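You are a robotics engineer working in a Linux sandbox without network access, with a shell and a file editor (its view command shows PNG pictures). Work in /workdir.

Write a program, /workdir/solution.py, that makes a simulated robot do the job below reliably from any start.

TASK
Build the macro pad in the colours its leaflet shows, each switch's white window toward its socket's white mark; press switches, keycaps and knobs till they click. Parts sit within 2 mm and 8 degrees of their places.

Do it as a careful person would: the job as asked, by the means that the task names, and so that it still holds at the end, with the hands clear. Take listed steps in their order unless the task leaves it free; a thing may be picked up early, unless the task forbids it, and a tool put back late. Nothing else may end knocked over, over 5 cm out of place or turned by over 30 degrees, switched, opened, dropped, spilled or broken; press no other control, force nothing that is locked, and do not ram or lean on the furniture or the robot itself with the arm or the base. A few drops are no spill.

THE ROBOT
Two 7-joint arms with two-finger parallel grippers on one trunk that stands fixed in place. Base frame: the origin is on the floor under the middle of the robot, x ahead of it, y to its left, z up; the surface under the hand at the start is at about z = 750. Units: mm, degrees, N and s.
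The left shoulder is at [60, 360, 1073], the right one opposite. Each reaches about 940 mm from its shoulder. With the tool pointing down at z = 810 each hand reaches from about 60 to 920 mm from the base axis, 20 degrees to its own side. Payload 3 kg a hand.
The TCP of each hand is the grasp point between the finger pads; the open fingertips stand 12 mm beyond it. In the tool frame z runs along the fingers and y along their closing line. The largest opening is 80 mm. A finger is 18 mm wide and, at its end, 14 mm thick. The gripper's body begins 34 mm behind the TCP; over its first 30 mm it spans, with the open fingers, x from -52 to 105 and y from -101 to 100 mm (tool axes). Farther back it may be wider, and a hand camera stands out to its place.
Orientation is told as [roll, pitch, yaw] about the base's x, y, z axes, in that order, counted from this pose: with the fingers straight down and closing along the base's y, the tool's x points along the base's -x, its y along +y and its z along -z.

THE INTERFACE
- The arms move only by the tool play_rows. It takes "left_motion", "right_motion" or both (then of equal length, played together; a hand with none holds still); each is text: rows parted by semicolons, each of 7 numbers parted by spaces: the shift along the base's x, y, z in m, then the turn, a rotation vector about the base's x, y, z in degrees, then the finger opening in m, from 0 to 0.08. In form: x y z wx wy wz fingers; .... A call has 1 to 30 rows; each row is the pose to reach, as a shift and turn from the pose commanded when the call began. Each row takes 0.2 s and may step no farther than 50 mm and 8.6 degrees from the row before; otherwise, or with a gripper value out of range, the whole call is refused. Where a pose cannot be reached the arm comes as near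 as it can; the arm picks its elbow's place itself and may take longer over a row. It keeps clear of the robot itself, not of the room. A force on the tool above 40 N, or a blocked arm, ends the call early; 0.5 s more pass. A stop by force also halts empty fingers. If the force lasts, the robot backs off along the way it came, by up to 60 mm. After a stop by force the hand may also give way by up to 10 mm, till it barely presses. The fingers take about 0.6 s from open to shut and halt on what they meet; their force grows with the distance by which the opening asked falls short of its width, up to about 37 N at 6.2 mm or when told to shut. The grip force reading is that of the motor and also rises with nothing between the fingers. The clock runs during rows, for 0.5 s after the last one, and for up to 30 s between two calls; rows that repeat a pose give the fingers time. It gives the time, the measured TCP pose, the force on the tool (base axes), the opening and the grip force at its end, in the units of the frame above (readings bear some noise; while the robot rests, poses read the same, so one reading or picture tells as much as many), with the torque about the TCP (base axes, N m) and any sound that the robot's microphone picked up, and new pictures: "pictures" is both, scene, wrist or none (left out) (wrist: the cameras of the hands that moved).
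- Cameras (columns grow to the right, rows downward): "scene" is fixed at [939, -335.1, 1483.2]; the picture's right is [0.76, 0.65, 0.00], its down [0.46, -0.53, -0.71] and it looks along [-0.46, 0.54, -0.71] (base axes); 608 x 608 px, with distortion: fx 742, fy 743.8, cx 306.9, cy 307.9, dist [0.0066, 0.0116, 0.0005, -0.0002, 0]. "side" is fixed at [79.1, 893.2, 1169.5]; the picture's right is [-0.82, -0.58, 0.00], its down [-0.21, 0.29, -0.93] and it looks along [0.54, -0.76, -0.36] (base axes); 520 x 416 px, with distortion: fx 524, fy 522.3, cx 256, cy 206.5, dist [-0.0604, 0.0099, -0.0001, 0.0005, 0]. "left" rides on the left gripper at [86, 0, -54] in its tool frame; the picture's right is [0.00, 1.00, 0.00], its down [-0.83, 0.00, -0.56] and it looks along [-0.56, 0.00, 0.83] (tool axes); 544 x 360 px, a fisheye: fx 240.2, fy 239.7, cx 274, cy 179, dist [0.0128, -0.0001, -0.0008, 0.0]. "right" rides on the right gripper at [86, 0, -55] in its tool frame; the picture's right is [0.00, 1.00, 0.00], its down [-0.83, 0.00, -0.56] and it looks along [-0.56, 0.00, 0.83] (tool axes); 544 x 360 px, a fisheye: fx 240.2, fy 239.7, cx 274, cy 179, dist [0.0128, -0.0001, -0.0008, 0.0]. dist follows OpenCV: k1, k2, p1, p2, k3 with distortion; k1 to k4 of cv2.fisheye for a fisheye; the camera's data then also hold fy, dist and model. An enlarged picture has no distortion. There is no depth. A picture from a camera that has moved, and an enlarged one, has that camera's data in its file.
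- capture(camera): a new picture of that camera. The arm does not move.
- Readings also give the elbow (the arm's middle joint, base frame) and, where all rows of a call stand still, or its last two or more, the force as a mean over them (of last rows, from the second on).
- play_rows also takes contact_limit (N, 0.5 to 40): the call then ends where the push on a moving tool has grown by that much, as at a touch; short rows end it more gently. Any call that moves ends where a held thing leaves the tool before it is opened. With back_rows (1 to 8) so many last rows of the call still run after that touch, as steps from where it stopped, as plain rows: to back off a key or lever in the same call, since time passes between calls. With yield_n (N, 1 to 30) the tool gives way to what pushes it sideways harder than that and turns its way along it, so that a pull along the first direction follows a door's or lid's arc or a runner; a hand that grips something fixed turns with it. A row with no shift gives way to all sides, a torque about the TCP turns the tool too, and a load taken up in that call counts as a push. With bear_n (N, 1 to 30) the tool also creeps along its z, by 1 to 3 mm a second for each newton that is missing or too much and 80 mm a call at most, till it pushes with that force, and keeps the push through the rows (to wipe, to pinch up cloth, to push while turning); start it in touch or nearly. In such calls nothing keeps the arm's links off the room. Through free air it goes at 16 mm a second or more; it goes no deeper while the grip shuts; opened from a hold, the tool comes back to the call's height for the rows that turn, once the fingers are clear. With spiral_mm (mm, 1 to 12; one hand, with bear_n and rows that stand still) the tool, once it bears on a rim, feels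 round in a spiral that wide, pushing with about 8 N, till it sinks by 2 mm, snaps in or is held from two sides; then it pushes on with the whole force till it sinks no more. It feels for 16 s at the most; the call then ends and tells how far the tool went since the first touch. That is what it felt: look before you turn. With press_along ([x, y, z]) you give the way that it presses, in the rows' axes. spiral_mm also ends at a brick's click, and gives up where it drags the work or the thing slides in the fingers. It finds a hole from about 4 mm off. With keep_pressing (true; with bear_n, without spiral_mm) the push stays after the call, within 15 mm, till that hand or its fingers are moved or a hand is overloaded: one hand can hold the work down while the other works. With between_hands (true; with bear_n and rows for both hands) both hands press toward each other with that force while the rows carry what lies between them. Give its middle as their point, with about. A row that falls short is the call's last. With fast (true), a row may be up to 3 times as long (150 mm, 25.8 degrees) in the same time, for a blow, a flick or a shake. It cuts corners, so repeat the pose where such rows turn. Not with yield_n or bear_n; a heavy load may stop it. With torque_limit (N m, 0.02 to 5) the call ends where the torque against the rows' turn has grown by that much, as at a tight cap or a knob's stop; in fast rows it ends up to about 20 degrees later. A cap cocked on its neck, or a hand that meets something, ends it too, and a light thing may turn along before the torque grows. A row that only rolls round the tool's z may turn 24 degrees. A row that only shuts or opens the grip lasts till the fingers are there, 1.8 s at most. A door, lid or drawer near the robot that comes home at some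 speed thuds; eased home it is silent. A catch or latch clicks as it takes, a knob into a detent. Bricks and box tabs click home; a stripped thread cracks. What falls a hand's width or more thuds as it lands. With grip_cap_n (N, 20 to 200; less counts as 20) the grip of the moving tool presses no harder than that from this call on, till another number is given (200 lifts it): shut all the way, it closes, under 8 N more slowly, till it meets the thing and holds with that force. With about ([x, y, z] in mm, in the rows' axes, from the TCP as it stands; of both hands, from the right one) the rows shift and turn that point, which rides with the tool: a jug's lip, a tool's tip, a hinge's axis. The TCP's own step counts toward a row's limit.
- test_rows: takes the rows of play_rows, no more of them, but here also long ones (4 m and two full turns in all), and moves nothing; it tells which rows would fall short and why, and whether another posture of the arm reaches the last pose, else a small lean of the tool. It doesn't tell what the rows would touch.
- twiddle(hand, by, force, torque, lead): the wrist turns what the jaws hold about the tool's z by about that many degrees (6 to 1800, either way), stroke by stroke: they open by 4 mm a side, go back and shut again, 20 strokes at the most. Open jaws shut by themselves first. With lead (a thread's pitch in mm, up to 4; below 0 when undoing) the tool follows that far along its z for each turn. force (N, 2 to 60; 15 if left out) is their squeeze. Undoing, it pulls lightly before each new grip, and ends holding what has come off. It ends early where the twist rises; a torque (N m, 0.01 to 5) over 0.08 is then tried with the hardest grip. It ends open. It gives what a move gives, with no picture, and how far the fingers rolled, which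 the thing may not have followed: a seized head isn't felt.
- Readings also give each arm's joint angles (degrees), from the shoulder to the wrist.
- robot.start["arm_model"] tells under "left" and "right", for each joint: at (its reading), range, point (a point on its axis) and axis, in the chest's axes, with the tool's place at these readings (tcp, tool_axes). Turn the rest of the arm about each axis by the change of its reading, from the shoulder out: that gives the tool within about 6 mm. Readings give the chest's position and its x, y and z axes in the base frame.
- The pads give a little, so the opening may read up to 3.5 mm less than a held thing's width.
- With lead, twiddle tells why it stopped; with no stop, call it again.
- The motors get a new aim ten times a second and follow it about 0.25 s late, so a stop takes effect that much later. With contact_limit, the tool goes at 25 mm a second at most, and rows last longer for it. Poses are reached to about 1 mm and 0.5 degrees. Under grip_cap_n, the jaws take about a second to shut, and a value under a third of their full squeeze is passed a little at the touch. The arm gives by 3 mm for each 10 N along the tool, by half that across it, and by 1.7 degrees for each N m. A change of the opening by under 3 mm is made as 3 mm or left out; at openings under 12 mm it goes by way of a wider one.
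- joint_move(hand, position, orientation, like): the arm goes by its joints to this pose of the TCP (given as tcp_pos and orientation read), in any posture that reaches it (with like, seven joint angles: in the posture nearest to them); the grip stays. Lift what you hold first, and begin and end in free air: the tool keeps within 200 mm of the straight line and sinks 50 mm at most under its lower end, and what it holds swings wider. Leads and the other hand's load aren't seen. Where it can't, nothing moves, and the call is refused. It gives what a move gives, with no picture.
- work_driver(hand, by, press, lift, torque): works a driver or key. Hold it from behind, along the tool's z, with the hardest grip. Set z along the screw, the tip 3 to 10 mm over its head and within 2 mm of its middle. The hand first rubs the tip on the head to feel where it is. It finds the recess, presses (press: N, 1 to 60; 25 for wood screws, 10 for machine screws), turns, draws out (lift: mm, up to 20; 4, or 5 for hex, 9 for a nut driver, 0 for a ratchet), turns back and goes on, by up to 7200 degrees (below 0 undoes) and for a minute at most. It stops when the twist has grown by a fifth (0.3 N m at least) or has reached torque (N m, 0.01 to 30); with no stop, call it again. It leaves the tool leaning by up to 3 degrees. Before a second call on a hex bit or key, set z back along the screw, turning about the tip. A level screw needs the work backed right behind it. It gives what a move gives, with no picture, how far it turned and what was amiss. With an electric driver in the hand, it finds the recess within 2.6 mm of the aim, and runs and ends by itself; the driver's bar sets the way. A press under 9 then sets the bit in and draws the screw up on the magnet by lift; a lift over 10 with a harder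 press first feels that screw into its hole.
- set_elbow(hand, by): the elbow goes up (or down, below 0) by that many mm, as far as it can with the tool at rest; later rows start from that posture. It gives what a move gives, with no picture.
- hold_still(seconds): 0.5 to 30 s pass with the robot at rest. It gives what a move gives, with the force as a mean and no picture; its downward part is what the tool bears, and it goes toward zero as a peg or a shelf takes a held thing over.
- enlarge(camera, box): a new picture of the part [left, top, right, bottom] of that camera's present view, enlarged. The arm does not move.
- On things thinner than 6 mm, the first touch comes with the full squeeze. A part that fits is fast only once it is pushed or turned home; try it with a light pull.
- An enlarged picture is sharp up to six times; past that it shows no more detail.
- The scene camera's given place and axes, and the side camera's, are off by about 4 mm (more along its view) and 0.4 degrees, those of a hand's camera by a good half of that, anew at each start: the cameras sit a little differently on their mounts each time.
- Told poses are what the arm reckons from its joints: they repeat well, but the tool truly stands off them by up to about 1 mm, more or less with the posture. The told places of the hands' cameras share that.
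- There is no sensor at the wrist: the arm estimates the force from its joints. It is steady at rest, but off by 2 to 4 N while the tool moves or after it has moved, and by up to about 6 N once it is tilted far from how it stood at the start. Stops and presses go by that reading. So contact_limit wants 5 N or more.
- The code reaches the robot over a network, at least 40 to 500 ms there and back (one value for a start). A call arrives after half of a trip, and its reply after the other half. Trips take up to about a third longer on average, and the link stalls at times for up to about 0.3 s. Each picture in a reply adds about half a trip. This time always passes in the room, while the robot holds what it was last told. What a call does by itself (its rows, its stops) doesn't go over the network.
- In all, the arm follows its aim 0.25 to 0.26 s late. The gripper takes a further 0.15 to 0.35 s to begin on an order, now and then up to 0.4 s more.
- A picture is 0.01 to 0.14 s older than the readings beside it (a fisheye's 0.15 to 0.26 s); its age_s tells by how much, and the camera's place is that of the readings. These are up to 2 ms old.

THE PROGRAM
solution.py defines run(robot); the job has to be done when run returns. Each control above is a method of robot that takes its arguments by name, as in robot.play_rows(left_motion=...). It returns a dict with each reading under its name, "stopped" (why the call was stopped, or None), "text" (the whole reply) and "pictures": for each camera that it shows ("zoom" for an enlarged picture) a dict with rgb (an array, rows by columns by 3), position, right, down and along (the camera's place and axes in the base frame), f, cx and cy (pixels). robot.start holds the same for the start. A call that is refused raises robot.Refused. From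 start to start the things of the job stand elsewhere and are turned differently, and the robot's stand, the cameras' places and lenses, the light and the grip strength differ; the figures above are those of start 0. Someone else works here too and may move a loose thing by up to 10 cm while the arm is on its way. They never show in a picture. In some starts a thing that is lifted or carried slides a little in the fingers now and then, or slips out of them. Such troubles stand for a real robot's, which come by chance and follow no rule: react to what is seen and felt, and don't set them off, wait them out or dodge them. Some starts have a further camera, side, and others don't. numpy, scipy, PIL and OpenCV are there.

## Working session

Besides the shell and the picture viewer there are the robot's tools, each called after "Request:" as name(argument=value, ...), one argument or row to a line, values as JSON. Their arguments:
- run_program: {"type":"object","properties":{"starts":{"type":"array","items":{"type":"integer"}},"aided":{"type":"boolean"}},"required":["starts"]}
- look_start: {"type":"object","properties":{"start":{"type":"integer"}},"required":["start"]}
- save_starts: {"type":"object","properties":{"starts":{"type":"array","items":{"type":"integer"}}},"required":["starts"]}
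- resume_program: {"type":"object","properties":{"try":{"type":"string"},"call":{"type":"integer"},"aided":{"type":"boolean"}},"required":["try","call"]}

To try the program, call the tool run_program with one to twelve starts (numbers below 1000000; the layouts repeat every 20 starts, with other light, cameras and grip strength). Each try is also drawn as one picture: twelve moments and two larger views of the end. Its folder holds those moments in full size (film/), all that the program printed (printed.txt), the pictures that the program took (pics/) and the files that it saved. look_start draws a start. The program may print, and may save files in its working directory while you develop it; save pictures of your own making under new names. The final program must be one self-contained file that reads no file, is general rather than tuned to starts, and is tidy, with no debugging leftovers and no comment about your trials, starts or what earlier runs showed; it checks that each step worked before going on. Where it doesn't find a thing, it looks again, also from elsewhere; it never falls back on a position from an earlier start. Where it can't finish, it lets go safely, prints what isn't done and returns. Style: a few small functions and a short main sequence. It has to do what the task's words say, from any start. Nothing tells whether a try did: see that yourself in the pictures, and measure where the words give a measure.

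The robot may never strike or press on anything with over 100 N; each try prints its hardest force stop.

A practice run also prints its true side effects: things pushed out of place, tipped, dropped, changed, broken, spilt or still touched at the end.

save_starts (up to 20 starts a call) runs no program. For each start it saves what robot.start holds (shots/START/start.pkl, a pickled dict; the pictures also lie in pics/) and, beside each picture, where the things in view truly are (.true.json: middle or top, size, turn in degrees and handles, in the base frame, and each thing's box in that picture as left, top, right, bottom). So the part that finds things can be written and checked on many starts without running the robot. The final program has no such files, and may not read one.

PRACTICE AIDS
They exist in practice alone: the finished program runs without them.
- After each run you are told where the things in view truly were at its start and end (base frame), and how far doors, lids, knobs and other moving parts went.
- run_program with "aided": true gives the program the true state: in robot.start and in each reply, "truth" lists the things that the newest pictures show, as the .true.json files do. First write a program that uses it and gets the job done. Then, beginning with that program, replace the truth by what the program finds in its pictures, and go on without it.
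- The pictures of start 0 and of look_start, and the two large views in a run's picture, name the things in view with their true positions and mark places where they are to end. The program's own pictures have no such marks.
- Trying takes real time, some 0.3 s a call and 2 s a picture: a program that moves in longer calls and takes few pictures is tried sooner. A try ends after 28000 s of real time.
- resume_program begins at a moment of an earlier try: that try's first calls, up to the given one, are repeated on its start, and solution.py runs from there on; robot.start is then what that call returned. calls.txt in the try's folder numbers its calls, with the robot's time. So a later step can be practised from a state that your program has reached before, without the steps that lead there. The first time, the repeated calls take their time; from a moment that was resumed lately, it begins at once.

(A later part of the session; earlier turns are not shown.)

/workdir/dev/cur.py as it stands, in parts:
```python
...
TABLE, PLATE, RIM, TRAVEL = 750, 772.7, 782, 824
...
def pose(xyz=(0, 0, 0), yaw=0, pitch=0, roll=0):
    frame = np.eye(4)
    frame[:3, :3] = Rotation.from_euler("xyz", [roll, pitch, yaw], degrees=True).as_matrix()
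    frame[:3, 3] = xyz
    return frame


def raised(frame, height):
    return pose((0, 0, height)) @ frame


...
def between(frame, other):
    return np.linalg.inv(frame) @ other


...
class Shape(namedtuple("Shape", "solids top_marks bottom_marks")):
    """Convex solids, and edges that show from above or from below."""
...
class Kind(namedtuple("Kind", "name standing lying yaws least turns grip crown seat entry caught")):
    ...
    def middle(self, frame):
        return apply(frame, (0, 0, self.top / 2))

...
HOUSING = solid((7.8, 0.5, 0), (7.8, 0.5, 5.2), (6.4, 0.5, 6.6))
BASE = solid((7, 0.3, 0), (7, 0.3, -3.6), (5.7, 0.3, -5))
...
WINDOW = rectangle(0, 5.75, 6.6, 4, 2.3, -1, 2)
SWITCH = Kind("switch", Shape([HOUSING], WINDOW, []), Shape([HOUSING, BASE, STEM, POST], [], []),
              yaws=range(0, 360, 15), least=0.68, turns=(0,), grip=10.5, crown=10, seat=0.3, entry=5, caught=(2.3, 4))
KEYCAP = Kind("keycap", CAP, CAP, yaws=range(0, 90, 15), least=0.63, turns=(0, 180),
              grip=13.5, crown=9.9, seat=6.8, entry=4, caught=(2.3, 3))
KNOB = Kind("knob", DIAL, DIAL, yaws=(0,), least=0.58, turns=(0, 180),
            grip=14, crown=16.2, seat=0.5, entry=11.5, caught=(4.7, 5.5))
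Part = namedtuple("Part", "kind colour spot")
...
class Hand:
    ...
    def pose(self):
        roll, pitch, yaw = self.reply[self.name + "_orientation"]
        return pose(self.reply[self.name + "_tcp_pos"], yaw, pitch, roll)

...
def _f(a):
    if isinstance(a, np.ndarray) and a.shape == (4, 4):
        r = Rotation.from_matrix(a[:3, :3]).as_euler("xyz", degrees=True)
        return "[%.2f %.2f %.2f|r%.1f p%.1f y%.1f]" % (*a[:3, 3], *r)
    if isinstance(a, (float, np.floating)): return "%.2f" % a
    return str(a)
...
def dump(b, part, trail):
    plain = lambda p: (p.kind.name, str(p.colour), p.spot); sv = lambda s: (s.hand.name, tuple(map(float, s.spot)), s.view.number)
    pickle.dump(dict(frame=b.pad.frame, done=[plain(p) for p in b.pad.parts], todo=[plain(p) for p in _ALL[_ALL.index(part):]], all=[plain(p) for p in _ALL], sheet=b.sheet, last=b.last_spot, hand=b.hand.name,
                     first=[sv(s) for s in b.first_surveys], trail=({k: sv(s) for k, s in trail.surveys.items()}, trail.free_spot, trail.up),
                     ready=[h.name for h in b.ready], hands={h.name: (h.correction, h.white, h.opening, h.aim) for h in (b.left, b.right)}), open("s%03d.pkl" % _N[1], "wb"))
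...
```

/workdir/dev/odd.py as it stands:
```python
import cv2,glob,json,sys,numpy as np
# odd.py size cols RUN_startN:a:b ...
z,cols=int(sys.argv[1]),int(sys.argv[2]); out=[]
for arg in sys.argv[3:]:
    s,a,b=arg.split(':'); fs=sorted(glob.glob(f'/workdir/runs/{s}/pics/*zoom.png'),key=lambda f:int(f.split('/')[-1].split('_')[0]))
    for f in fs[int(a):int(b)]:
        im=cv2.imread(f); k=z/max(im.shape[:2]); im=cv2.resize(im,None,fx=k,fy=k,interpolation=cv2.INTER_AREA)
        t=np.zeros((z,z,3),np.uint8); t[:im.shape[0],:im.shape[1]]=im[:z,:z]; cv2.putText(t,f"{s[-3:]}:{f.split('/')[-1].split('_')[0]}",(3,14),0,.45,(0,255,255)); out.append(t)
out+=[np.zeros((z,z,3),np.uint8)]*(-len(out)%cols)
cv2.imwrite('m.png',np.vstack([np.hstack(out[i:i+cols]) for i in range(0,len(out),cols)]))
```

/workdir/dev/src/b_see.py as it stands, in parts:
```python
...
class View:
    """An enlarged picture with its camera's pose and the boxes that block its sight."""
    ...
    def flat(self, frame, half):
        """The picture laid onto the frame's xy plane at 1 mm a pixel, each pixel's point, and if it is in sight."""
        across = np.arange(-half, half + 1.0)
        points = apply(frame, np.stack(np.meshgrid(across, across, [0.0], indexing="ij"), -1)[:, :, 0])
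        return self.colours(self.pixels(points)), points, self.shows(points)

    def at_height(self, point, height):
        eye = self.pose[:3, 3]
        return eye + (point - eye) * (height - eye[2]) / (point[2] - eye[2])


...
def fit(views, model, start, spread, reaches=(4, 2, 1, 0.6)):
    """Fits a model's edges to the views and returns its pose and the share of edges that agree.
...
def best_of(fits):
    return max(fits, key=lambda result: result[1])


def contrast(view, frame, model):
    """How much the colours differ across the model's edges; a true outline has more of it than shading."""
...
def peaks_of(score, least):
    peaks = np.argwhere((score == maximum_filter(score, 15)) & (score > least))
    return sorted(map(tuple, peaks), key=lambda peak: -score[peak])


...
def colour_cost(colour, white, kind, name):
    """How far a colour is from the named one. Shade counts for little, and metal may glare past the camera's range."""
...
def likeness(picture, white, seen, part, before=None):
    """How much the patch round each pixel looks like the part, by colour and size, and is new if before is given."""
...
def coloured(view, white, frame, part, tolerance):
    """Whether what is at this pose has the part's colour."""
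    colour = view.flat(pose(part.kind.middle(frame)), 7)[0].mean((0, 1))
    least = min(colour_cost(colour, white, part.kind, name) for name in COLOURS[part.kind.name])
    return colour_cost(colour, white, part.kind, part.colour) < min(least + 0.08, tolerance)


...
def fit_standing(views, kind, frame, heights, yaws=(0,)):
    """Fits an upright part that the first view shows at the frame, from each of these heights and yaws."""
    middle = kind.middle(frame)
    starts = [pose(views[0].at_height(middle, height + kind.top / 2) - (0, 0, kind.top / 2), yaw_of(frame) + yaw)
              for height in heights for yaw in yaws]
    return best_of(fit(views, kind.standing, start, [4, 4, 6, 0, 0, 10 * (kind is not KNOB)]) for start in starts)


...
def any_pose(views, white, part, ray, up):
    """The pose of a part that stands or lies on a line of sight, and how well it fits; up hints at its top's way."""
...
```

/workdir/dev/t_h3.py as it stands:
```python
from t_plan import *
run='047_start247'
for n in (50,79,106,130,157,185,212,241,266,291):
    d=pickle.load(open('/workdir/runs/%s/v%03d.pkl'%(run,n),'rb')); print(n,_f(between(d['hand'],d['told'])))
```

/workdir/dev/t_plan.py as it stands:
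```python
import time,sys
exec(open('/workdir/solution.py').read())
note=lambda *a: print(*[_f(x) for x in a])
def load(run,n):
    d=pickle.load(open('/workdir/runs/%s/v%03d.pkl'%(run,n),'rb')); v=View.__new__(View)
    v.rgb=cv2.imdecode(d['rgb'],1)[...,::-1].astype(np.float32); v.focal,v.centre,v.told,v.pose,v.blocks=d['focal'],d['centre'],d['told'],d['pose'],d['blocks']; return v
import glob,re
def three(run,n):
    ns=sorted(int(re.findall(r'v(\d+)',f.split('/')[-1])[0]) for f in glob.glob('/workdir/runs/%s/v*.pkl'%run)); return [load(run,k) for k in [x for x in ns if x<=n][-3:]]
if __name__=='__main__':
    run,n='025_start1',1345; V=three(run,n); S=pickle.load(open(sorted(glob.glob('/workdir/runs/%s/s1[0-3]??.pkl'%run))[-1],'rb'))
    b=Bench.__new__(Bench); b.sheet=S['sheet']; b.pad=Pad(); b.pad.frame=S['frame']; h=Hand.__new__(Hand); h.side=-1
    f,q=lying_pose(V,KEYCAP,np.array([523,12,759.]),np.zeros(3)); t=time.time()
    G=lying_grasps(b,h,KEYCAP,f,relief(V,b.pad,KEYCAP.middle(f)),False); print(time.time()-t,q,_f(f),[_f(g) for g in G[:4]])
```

```bash
cd /workdir/dev && sed -i '1a from t_plan import _f' t_h3.py && python t_h3.py; grep -E " (fine|rough|calibrate|held) " ../runs/047_start247/log.txt | head -34 | cut -c1-130
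```

```text
50 [-84.93 0.83 54.70|r145.9 p-0.0 y89.9]
79 [-85.24 0.54 54.36|r145.8 p-0.1 y90.0]
106 [-85.03 0.63 54.70|r145.9 p-0.1 y90.0]
130 [-85.07 0.73 54.45|r145.8 p-0.1 y89.9]
157 [-85.06 0.69 54.50|r145.9 p-0.0 y89.9]
185 [-85.19 0.49 54.45|r145.8 p-0.0 y90.0]
212 [-84.97 1.10 54.60|r145.9 p-0.0 y89.9]
241 [-84.96 0.64 54.55|r145.9 p-0.0 y89.9]
266 [-85.40 0.49 54.70|r145.9 p-0.0 y90.0]
291 [-84.99 0.55 54.55|r145.9 p-0.0 y90.0]
#14 calibrate right [506.74 134.75 772.92|r0.0 p0.0 y-36.8] 0.92 [1.29 1.97 1.76]
#23 calibrate left [507.65 134.27 772.53|r0.0 p0.0 y-37.3] 0.83 [ 1.21 -1.23  5.05]
#39 rough [520.03 380.78 785.97|r0.0 p0.0 y-90.7] 0.85
#42 fine [520.13 380.78 787.31|r0.0 p0.0 y-90.6] 0.76
#45 held [0.42 0.39 -10.29|r-0.2 p-0.0 y-0.2] 14.80
#66 rough [572.03 430.84 786.13|r0.0 p0.0 y-90.6] 0.84
#69 fine [572.15 430.81 787.09|r0.0 p0.0 y-90.6] 0.74
#74 held [-0.22 0.33 -10.51|r-0.1 p0.0 y0.0] 14.80
#93 rough [572.20 330.93 785.85|r0.0 p0.0 y-90.5] 0.86
#96 fine [571.81 330.91 787.25|r0.0 p0.0 y-90.6] 0.80
#101 held [-0.55 -0.03 -10.45|r-0.2 p0.2 y0.0] 14.80
#119 rough [520.05 280.68 786.19|r0.0 p0.0 y-90.6] 0.85
#122 fine [520.02 280.69 787.27|r0.0 p0.0 y-90.6] 0.77
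#125 held [0.41 0.20 -10.13|r-0.1 p-0.0 y-0.0] 14.80
#144 rough [572.07 380.97 786.09|r0.0 p0.0 y-90.5] 0.83
#147 fine [572.15 380.98 785.62|r0.0 p0.0 y-90.1] 0.75
#152 held [-0.20 -0.77 -10.38|r-0.1 p0.1 y0.1] 14.80
#173 rough [520.60 431.19 785.83|r0.0 p0.0 y-90.7] 0.83
#176 fine [520.48 431.24 787.35|r0.0 p0.0 y-90.8] 0.76
#180 held [-0.34 0.04 -10.25|r-0.2 p-0.0 y-0.1] 14.80
#201 rough [572.45 280.89 785.90|r0.0 p0.0 y-90.5] 0.85
#204 fine [572.51 280.96 785.63|r0.0 p0.0 y-90.4] 0.79
#207 held [-0.12 0.04 -10.67|r-0.4 p-0.2 y0.0] 14.80
#228 rough [520.26 330.97 785.92|r0.0 p0.0 y-90.8] 0.84
#231 fine [520.09 330.97 787.30|r0.0 p0.0 y-90.8] 0.77
#236 held [-0.39 0.25 -10.90|r-0.2 p0.1 y0.0] 14.80
#255 rough [573.37 380.75 786.06|r0.0 p0.0 y-90.8] 0.81
#258 fine [573.07 380.76 787.20|r0.0 p0.0 y-90.8] 0.82
#261 held [0.33 0.70 -10.31|r-0.4 p-0.0 y-0.1] 14.80
#280 rough [573.31 280.83 785.55|r0.0 p0.0 y-90.8] 0.85
#283 fine [572.91 280.80 787.15|r0.0 p0.0 y-90.9] 0.80
#286 held [0.32 -0.10 -10.25|r-0.1 p-0.1 y0.2] 14.80
#307 rough [519.78 -84.75 774.89|r0.0 p0.0 y-0.6] 0.94
#310 fine [520.12 -85.55 773.81|r0.0 p0.0 y-0.3] 0.69
```

```bash
cd /workdir/dev && python - <<'EOF'
import cv2,numpy as np
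cv2.imwrite('m.png',np.hstack([cv2.resize(cv2.imread(f'/workdir/runs/047_start247/o{n}_fine.jpg')[90:-90,130:-130],(380,380)) for n in (122,147,176,204)]))
EOF
cat > t_h4.py <<'EOF'
from t_plan import *
from multiprocessing import Pool
K=dict(switch=SWITCH,keycap=KEYCAP,knob=KNOB); num=lambda s:[float(x) for x in re.findall(r'-?\d+\.?\d*',s)]
def one(f):
    R=[]; run=f.split('/')[3]; L=open(f).read().splitlines()
    for i,l in enumerate(L):
        if '=====' in l: kind=K[l.split()[3]]; col=l.split()[2]
        if ' in hand ' not in l: continue
        n=int(l.split()[0][1:]); d=num(l.split('hand')[1])
        try: fr=pickle.load(open('/workdir/runs/%s/f%03d_held.pkl'%(run,n),'rb')); v=load(run,n)
        except Exception: continue
        start=fr@np.linalg.inv(pose(d[:3],d[5],d[4],d[3]))
        fits=[fit([v],kind.standing,raised(start,-s),[.3,.3,1,0,.7],(1.2,.8)) for s in (-3,-1.5,0,1.5,3,4.5,6)]
        t=[num(x.split(kind.name)[1])[0] for x in L[i+1:i+7] if ' TOUCH ' in x]
        R.append((run,n,col,kind.name,t[0] if t else None,[(between(start,a)[2,3],q,contrast(v,a,kind.standing)) for a,q in fits]))
    return R
fs=[f for f in sorted(glob.glob('/workdir/runs/0[234]*_start*/log.txt')) if f.split('/')[3]>='021']
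cv2.setNumThreads(1)
with Pool(4) as p: R=sum(p.map(one,fs),[])
pickle.dump(R,open('held4.pkl','wb')); print(len(R))
for r in R:
    k=lambda x:x[1]+4*x[2]
    a,b,c=max(r[5][2:],key=k),max(r[5][1:],key=k),max(r[5],key=k)
    if abs(a[0]-c[0])>.5: print(r[:5],np.round(a,2),np.round(b,2),np.round(c,2))
EOF
nproc; time OMP_NUM_THREADS=1 python t_h4.py
```

```text
2
1147
('022_start115', 313, 'pink', 'keycap', 0.56) [0.65 0.54 0.29] [1.26 0.63 0.27] [1.26 0.63 0.27]
('022_start119', 235, 'white', 'keycap', -0.91) [-0.52  0.65  0.29] [0.32 0.77 0.3 ] [0.32 0.77 0.3 ]
('025_start11', 2769, 'yellow', 'keycap', 4.84) [-0.1   0.64  0.25] [2.63 0.77 0.29] [2.63 0.77 0.29]
('025_start11', 2795, 'yellow', 'keycap', 5.88) [-0.28  0.78  0.25] [-0.28  0.78  0.25] [3.94 0.71 0.29]
('028_start6', 495, 'yellow', 'keycap', -1.19) [0.39 0.68 0.3 ] [0.9  0.71 0.3 ] [0.9  0.71 0.3 ]
('028_start8', 467, 'pink', 'keycap', -0.68) [0.32 0.71 0.28] [0.63 0.74 0.29] [2.39 0.82 0.27]
('028_start8', 528, 'green', 'keycap', -3.14) [0.33 0.69 0.24] [0.33 0.69 0.24] [3.09 0.75 0.3 ]
('028_start8', 541, 'green', 'keycap', -2.36) [0.08 0.69 0.25] [0.08 0.69 0.25] [4.5 0.8 0.3]
('028_start8', 661, 'purple', 'keycap', -3.06) [-1.45  0.7   0.25] [1.5  0.72 0.25] [3.16 0.74 0.29]
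('028_start8', 667, 'purple', 'keycap', -2.73) [-1.82  0.75  0.23] [-1.82  0.75  0.23] [4.21 0.73 0.28]
('030_start3', 165, 'pink', 'keycap', -2.88) [0.2  0.71 0.22] [0.76 0.75 0.22] [4.13 0.75 0.3 ]
('030_start3', 173, 'pink', 'keycap', -3.06) [-0.03  0.64  0.17] [1.47 0.56 0.22] [2.05 0.51 0.23]
('030_start3', 181, 'pink', 'keycap', -2.69) [-0.23  0.61  0.18] [1.11 0.58 0.2 ] [1.11 0.58 0.2 ]
('031_start221', 357, 'pink', 'keycap', 1.13) [-0.33  0.7   0.3 ] [0.6  0.75 0.3 ] [0.6  0.75 0.3 ]
('031_start224', 306, 'yellow', 'keycap', -0.6) [0.43 0.63 0.3 ] [0.5  0.63 0.3 ] [2.73 0.83 0.25]
('031_start230', 304, 'yellow', 'keycap', -2.15) [0.51 0.77 0.23] [0.51 0.77 0.23] [4.1 0.7 0.3]
('031_start230', 312, 'yellow', 'keycap', -1.92) [0.45 0.79 0.24] [0.45 0.79 0.24] [3.27 0.66 0.3 ]
('032_start318', 582, 'yellow', 'keycap', -1.69) [-5.15  0.57  0.21] [2.18 0.64 0.24] [2.18 0.64 0.24]
('035_start300', 709, 'pink', 'keycap', 2.43) [0.87 0.73 0.3 ] [0.93 0.74 0.3 ] [1.83 0.84 0.3 ]
('047_start247', 157, 'blue', 'switch', None) [-1.56  0.45  0.23] [1.64 0.72 0.28] [1.76 0.74 0.28]
('047_start247', 212, 'blue', 'switch', None) [0.61 0.58 0.24] [2.17 0.81 0.3 ] [2.17 0.81 0.3 ]
real	0m39.161s
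user	1m14.907s
sys	0m0.553s
```

View /workdir/dev/m.png

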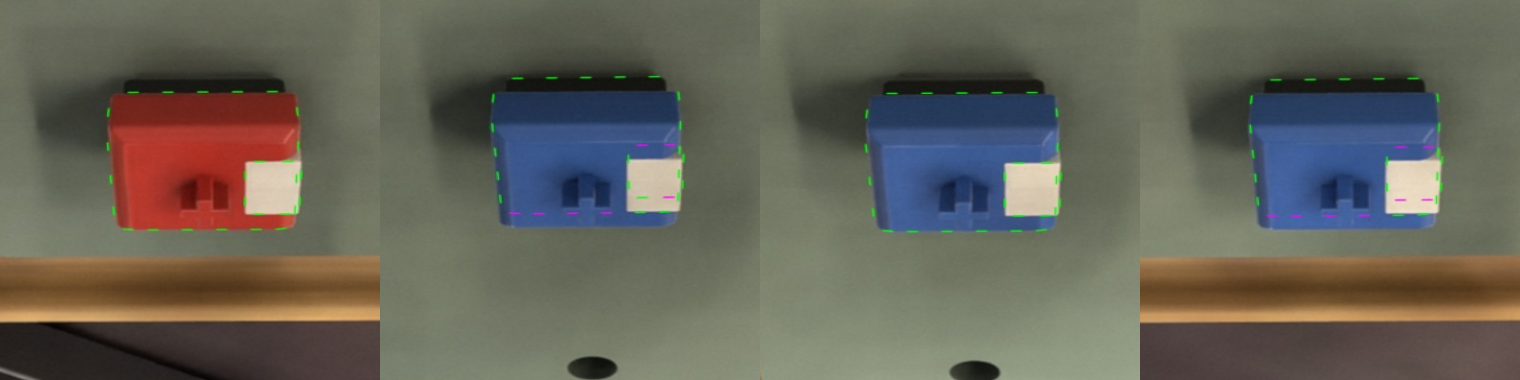

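```bash
cd /workdir/dev && cat > t_h5.py <<'EOF'
from t_plan import *
from multiprocessing import Pool
num=lambda s:[float(x) for x in re.findall(r'-?\d+\.?\d*',s)]
BASED=SWITCH._replace(standing=Shape([HOUSING,BASE],WINDOW,[]))
def one(f):
    R=[]; run=f.split('/')[3]; L=open(f).read().splitlines(); r=None
    for l in L:
        if '=====' in l: kind=l.split()[3]; r=None
        if ' rough ' in l: r=int(l.split()[0][1:])
        if ' LYING ' in l: r=None
        if ' fine ' not in l or kind!='switch' or r is None: continue
        n=int(l.split()[0][1:])
        try: fr=pickle.load(open('/workdir/runs/%s/f%03d_rough.pkl'%(run,r),'rb')); V=[load(run,r),load(run,n)]
        except Exception: continue
        a,qa=fit_standing(V,SWITCH,fr,range(TABLE,TABLE+45,6))
        b,qb=best_of(fit(V,SWITCH.standing,raised(a,dz),[4,4,6,0,0,10],(1,.6)) for dz in (-1.5,0,1.5))
        c,qc=fit_standing(V,BASED,fr,range(TABLE,TABLE+45,6))
        R.append((run,n,a[2,3],qa,b[2,3],qb,c[2,3],qc,np.abs(c-a)[:2,3].max()))
    return R
fs=[f for f in sorted(glob.glob('/workdir/runs/0[234]*_start*/log.txt')) if f.split('/')[3]>='027']
cv2.setNumThreads(1)
with Pool(2) as p: R=sum(p.map(one,fs),[])
A=np.array([r[2:] for r in R]); print(len(A)); print(np.percentile(A,[0,1,5,50,95,99,100],axis=0))
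for r in R:
    if min(r[2],r[4],r[6])<786.2: print(r[:2],np.round(r[2:],2))
EOF
time OMP_NUM_THREADS=1 python t_h5.py
```

```text
317
[[784.99   0.71 785.     0.74 785.08   0.65   0.01]
 [785.63   0.74 785.49   0.75 785.46   0.67   0.01]
 [786.09   0.75 786.04   0.77 786.1    0.72   0.01]
 [786.87   0.85 786.83   0.86 786.88   0.78   0.03]
 [787.5    0.89 787.5    0.9  787.55   0.82   0.1 ]
 [787.68   0.9  787.68   0.92 787.72   0.84   0.17]
 [787.87   0.92 787.86   0.93 787.91   0.86   0.28]]
('027_start1', 277) [787.23   0.73 787.28   0.75 785.13   0.72   0.06]
('027_start1', 505) [787.14   0.75 787.14   0.81 785.25   0.73   0.08]
('028_start204', 311) [787.32   0.75 787.33   0.76 785.45   0.72   0.06]
('031_start224', 100) [787.1    0.76 785.05   0.78 787.08   0.71   0.08]
('031_start225', 144) [786.05   0.85 786.05   0.85 786.13   0.78   0.02]
('031_start225', 169) [785.76   0.78 785.76   0.78 785.86   0.73   0.05]
('031_start225', 232) [786.08   0.83 786.08   0.83 786.17   0.79   0.06]
('031_start228', 42) [786.17   0.88 786.17   0.88 786.21   0.82   0.02]
('031_start231', 310) [785.94   0.87 785.94   0.87 785.97   0.8    0.02]
('032_start318', 69) [784.99   0.76 785.     0.76 785.08   0.72   0.02]
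('035_start305', 30) [785.69   0.89 785.69   0.89 785.75   0.81   0.01]
('035_start305', 555) [785.85   0.85 785.85   0.85 785.88   0.78   0.07]
('035_start305', 579) [785.73   0.89 785.74   0.89 785.78   0.83   0.01]
('035_start305', 687) [785.81   0.77 785.81   0.78 785.89   0.72   0.28]
('035_start305', 714) [786.14   0.82 786.12   0.82 786.18   0.76   0.02]
('035_start305', 739) [785.43   0.74 785.34   0.77 785.49   0.68   0.09]
('035_start305', 848) [785.78   0.8  785.78   0.8  785.85   0.74   0.01]
('035_start305', 877) [786.1    0.81 786.11   0.81 786.18   0.76   0.1 ]
('035_start313', 176) [786.09   0.86 786.09   0.86 786.15   0.8    0.02]
('045_start236', 275) [786.03   0.9  786.03   0.9  786.05   0.81   0.01]
('045_start236', 332) [786.15   0.84 786.15   0.84 786.2    0.8    0.08]
('047_start247', 147) [785.61   0.75 785.62   0.75 787.65   0.72   0.23]
('047_start247', 204) [785.62   0.79 785.63   0.79 785.57   0.72   0.04]
('047_start248', 67) [787.5    0.75 785.66   0.76 787.54   0.74   0.08]
('047_start248', 98) [787.33   0.74 785.46   0.79 785.48   0.72   0.18]
('047_start251', 184) [786.09   0.87 786.1    0.87 786.12   0.8    0.03]
('047_start251', 210) [785.87   0.71 785.86   0.76 785.89   0.67   0.2 ]
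real	1m21.228s
user	2m31.685s
sys	0m0.730s
```

```bash
cd /workdir/dev && python odd.py 190 8 046_start247:64:106
```

```text
(no output)
```

View /workdir/dev/m.png

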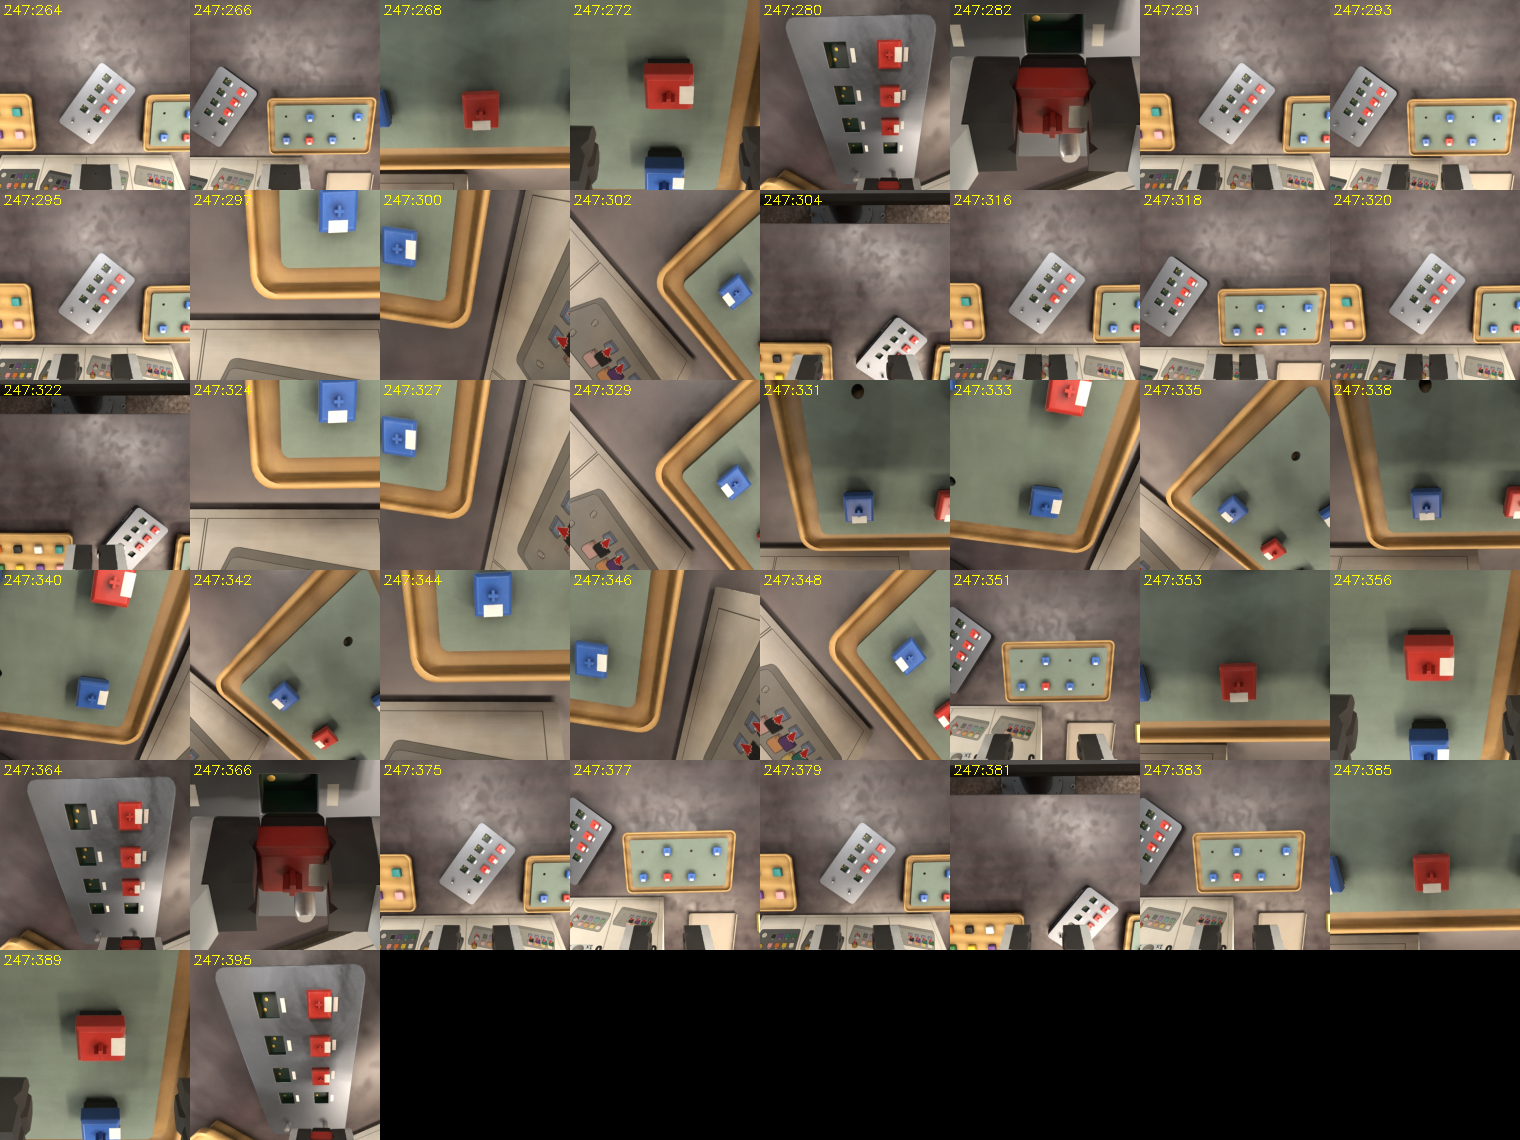

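```bash
cd /workdir/dev && cat > t_new.py <<'EOF'
from t_plan import *
from t_plan import _f
import json
def pic(run,n,corr=np.eye(4)):
    f=f'/workdir/runs/{run}/pics/{n:03d}_zoom'; j=json.load(open(f+'.json')); j['rgb']=cv2.imread(f+'.png')[...,::-1]; return View(j,corr,[])
if __name__=='__main__':
    run='046_start247'; C=pose((1.21,-1.23,5.05)); rows=[]; white=np.array([235.,236,240]); part=Part(SWITCH,'red',0)
    for a,b in ((264,295),(264,320),(266,318)):
        A,B=pic(run,a,C),pic(run,b,C); print(_f(A.told),_f(B.told)); spot=A.told[:2,3]+(63,1)
        (p,_,s0),(q,pts,s1)=(v.flat(pose((*spot,RIM)),200) for v in (A,B)); s=s0&s1; s[335:]=False
        sc=likeness(q,white,s,part,p); print([(round(float(sc[k]),2),*map(int,pts[k][:2])) for k in peaks_of(sc,.05)[:6]])
        rows.append(np.hstack([p,q,np.abs(p-q)*3,np.repeat(sc[...,None]*600,3,2)]))
    cv2.imwrite('m.png',np.uint8(np.clip(np.vstack(rows),0,255))[...,::-1])
EOF
python t_new.py; sed -n '270,300p' ../runs/046_start247/calls.txt | tr '\n' ';'
```

```text
[446.70 134.80 1110.20|r165.7 p-0.1 y89.9] [446.30 135.80 1109.70|r165.8 p0.1 y90.1]
[(0.22, 614, 276), (0.15, 571, 284), (0.06, 492, 279), (0.05, 490, 304), (0.05, 490, 242)]
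[446.70 134.80 1110.20|r165.7 p-0.1 y89.9] [446.80 136.20 1109.90|r165.9 p0.1 y90.0]
[(0.21, 613, 266), (0.15, 571, 284), (0.06, 490, 307), (0.06, 492, 269), (0.05, 494, 256)]
[440.20 280.20 1109.80|r165.7 p0.1 y89.9] [440.50 280.60 1110.30|r165.9 p0.0 y90.0]
[(0.17, 570, 283), (0.14, 613, 279), (0.14, 612, 310), (0.13, 571, 385), (0.08, 492, 275), (0.06, 492, 306)]
270 437.9 s play_rows;271 440.0 s play_rows;272 441.6 s play_rows;273 442.7 s play_rows;274 445.1 s play_rows;275 445.3 s enlarge;276 448.4 s play_rows;277 448.6 s enlarge;278 451.1 s play_rows;279 451.3 s enlarge;280 454.1 s play_rows;281 454.2 s enlarge;282 458.0 s play_rows;283 458.1 s enlarge;284 461.5 s play_rows;285 461.6 s enlarge;286 466.1 s play_rows;287 466.3 s enlarge;288 472.5 s play_rows;289 472.6 s enlarge;290 475.9 s play_rows;291 476.1 s enlarge;292 480.6 s play_rows;293 480.7 s enlarge;294 487.6 s play_rows;295 487.8 s enlarge;296 491.1 s play_rows;297 491.2 s enlarge;298 495.8 s play_rows;299 495.9 s enlarge;300 502.8 s play_rows;
```

View /workdir/dev/m.png

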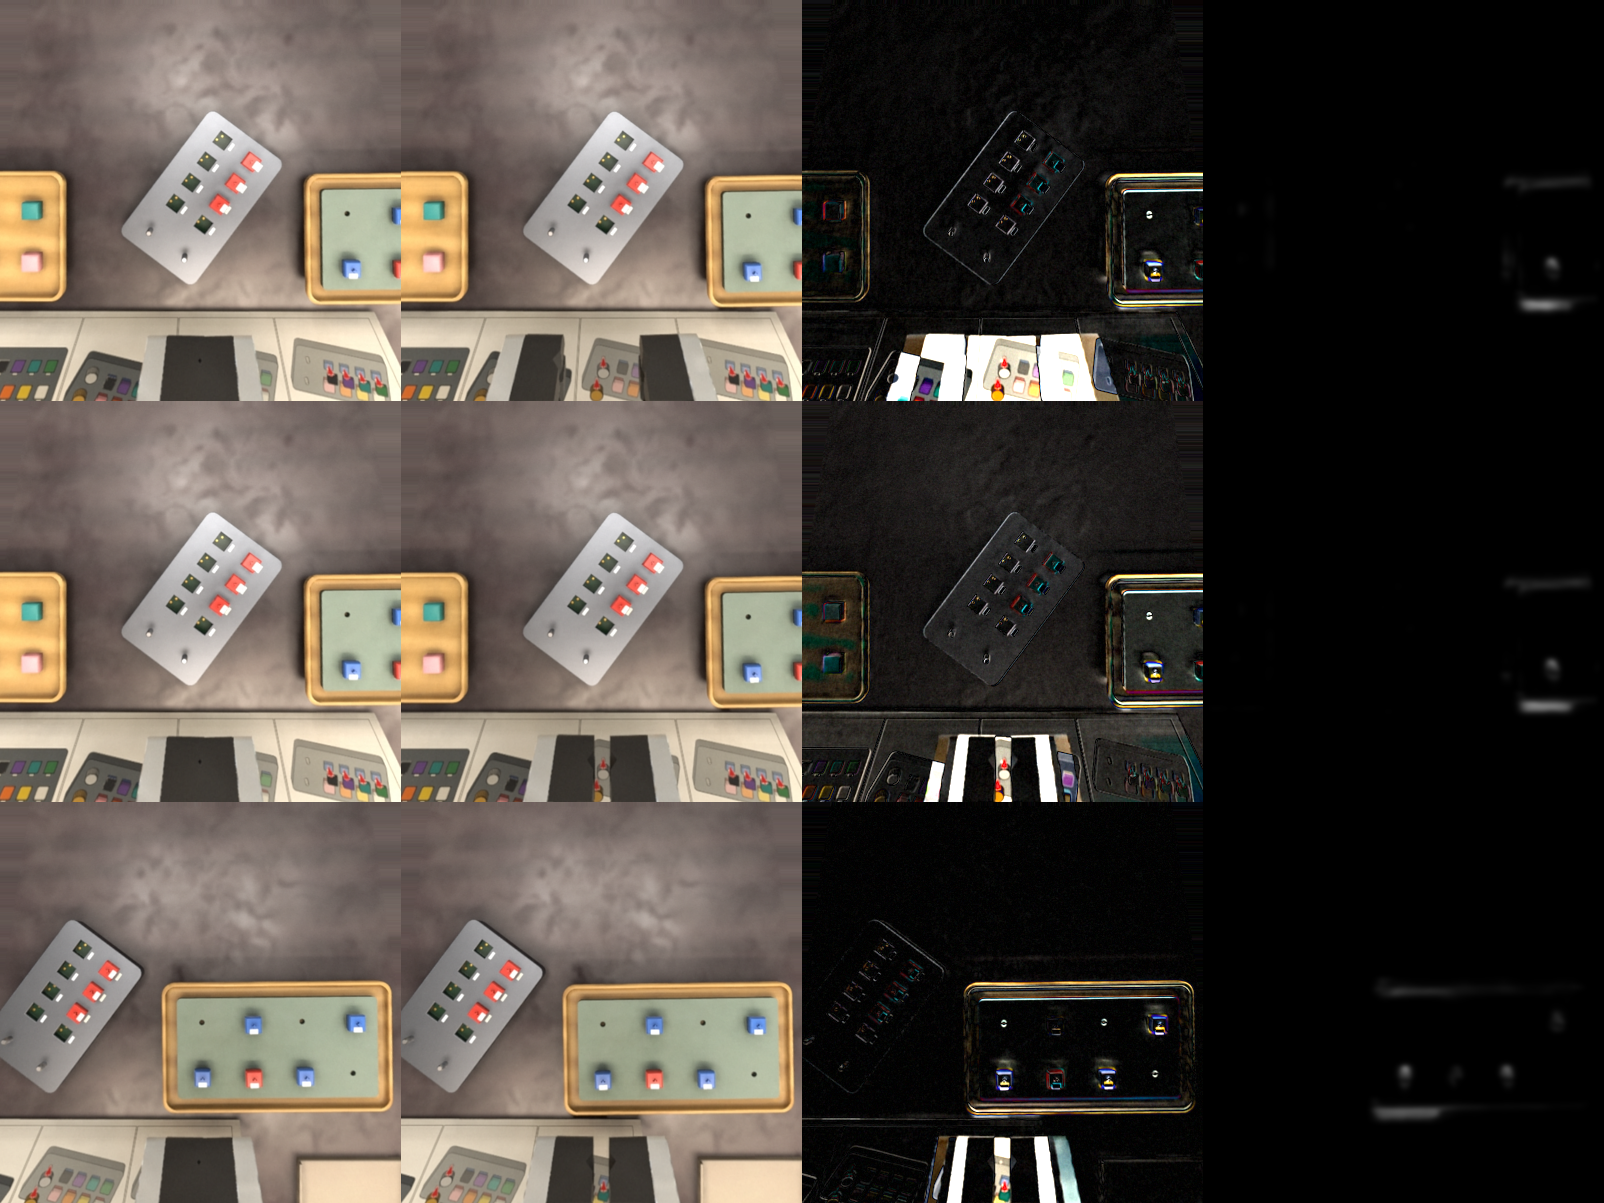

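```bash
cd /workdir/dev && cat > t_share.py <<'EOF'
from t_new import *
from t_plan import _f
K=dict(switch=SWITCH,keycap=KEYCAP,knob=KNOB)
def share(v,white,frame,part):
    p,_,seen=v.flat(pose(part.kind.middle(frame)),10)
    c=colour_cost(p,white,part.kind,part.colour); return np.percentile(c,10),np.percentile(c,25)
run='046_start247'; C=pose((1.21,-1.23,5.05)); white=np.array([235.,236,240]); part=Part(SWITCH,'red',0)
for sv,pt,ns in ((295,(614,276),(297,300,302)),(320,(613,266),(324,327,329)),(318,(613,279),(344,346,348)),(318,(570,283),(331,333,335))):
    S=pic(run,sv,C); V=[pic(run,n,C) for n in ns]; ray=[S.at_height(np.array([*pt,RIM]),h) for h in range(TABLE+5,TABLE+48,4)]
    f,q=any_pose(V,white,part,ray,np.zeros(3))
    print(ns,_f(f),round(q,2),np.mean([contrast(v,f,SWITCH.lying) for v in V]),coloured(V[0],white,f,part,1.1),np.array([share(v,white,f,part) for v in V]).T)
R=[]
for y in sorted(glob.glob('/workdir/runs/0[234]*_start*/y*.pkl')):
    run=y.split('/')[3]; n=int(y.split('/')[-1][1:-4]); d=pickle.load(open(y,'rb'))
    if 'found' not in d: continue
    part=Part(K[d['part'][0]],*d['part'][1:]); V=three(run,n); f=d['found']
    l=[x for x in open(f'/workdir/runs/{run}/log.txt') if x.startswith(f'#{n} LYING')]
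    q=float(l[0].split(']')[1].split()[0]); con=np.mean([contrast(v,f,part.kind.lying) for v in V])
    ok=q>.42 and con>.18 and coloured(V[0],d['white'],f,part,1.1 if part.kind is SWITCH else .4)
    R.append((run,n,part.kind.name,part.colour,q,con,ok,np.array([share(v,d['white'],f,part) for v in V])))
pickle.dump(R,open('share.pkl','wb'))
for k in K:
    A=[r for r in R if r[2]==k and r[6]]; print(k,len(A),'of',sum(r[2]==k for r in R))
    for r in sorted(A,key=lambda r:-np.median(r[7][:,0]))[:6]: print('  ',r[:2],r[3],round(r[4],2),round(float(r[5]),2),r[7][:,0],r[7][:,1])
EOF
time python t_share.py
```

```text
(297, 300, 302) [609.38 271.18 792.41|r12.1 p65.5 y122.6] 0.43 0.14933766 True [[0.36 0.36 0.35]
 [0.38 0.36 0.36]]
(324, 327, 329) [603.83 258.07 794.75|r-75.6 p72.7 y-88.6] 0.44 0.15511435 True [[0.36 0.34 0.35]
 [0.39 0.36 0.36]]
(344, 346, 348) [605.89 279.78 784.88|r-67.3 p79.1 y-108.1] 0.39 0.15603618 True [[0.37 0.35 0.35]
 [0.37 0.37 0.36]]
(331, 333, 335) [571.80 268.75 803.34|r176.4 p-6.7 y-98.6] 0.43 0.12754714 False [[0.4  0.36 0.67]
 [0.66 0.37 0.67]]
switch 307 of 358
   ('038_start305', 55) red 0.63 0.28 [0.5  0.37 0.57] [0.6  0.47 0.66]
   ('037_start305', 98) red 0.66 0.27 [0.48 0.36 0.53] [0.58 0.39 0.65]
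   ('032_start314', 223) red 0.54 0.25 [0.46 0.36 0.46] [0.57 0.4  0.62]
   ('028_start2', 282) red 0.67 0.28 [0.48 0.37 0.45] [0.64 0.67 0.61]
   ('035_start305', 597) red 0.54 0.24 [0.44 0.23 0.51] [0.69 0.58 0.7 ]
   ('035_start313', 382) blue 0.72 0.27 [0.44 0.45 0.32] [0.51 0.61 0.48]
keycap 202 of 271
   ('028_start7', 1467) pink 0.46 0.19 [0.19 0.28 0.34] [0.21 0.56 0.37]
   ('028_start7', 2087) pink 0.47 0.18 [0.17 0.25 0.36] [0.18 0.53 0.39]
   ('028_start7', 2334) pink 0.46 0.19 [0.16 0.22 0.3 ] [0.17 0.46 0.37]
   ('028_start7', 985) pink 0.45 0.18 [0.16 0.21 0.34] [0.17 0.46 0.38]
   ('028_start3', 2288) pink 0.67 0.25 [0.16 0.21 0.21] [0.23 0.25 0.32]
   ('028_start7', 746) pink 0.48 0.19 [0.16 0.21 0.21] [0.17 0.51 0.33]
knob 41 of 41
   ('035_start308', 664) gold 0.58 0.29 [0.11 0.13 0.11] [0.13 0.16 0.17]
   ('032_start314', 795) gold 0.59 0.28 [0.07 0.12 0.11] [0.09 0.13 0.12]
   ('028_start2', 906) gold 0.66 0.29 [0.1  0.11 0.1 ] [0.12 0.13 0.13]
   ('028_start11', 651) gold 0.53 0.29 [0.08 0.09 0.07] [0.09 0.11 0.08]
   ('032_start314', 767) gold 0.53 0.26 [0.07 0.07 0.06] [0.12 0.12 0.11]
   ('028_start11', 625) gold 0.57 0.29 [0.06 0.08 0.05] [0.1  0.13 0.09]
real	0m47.211s
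user	0m45.070s
sys	0m1.345s
```

```bash
cd /workdir/dev && python - <<'EOF'
import pickle,cv2,numpy as np
R=pickle.load(open('share.pkl','rb')); A=sorted([r for r in R if r[6]],key=lambda r:r[4]+2*r[5])[:32]; T=[]
for r in A:
    im=cv2.imread(f'/workdir/runs/{r[0]}/o{r[1]:03d}_lying.jpg'); m=((im[...,1]>200)&(im[...,0]<90)&(im[...,2]<90))|((im[...,1]<90)&(im[...,0]>200)&(im[...,2]>200)); ys,xs=np.nonzero(m)
    cy,cx=(int(np.median(ys)),int(np.median(xs))) if len(ys) else (270,270)
    im=cv2.copyMakeBorder(im,150,150,150,150,0)[cy:cy+300,cx:cx+300]; t=cv2.resize(im,(190,190),interpolation=cv2.INTER_AREA)
    cv2.putText(t,f'{r[0][:3]}_{r[0][9:]}#{r[1]} {r[3]}',(2,12),0,.4,(0,255,255)); cv2.putText(t,f'q{r[4]:.2f} c{r[5]:.2f} ={r[4]+2*r[5]:.2f}',(2,184),0,.45,(0,255,255)); T.append(t)
cv2.imwrite('m.png',np.vstack([np.hstack(T[i:i+8]) for i in range(0,32,8)]))
EOF
```

```text
(no output)
```

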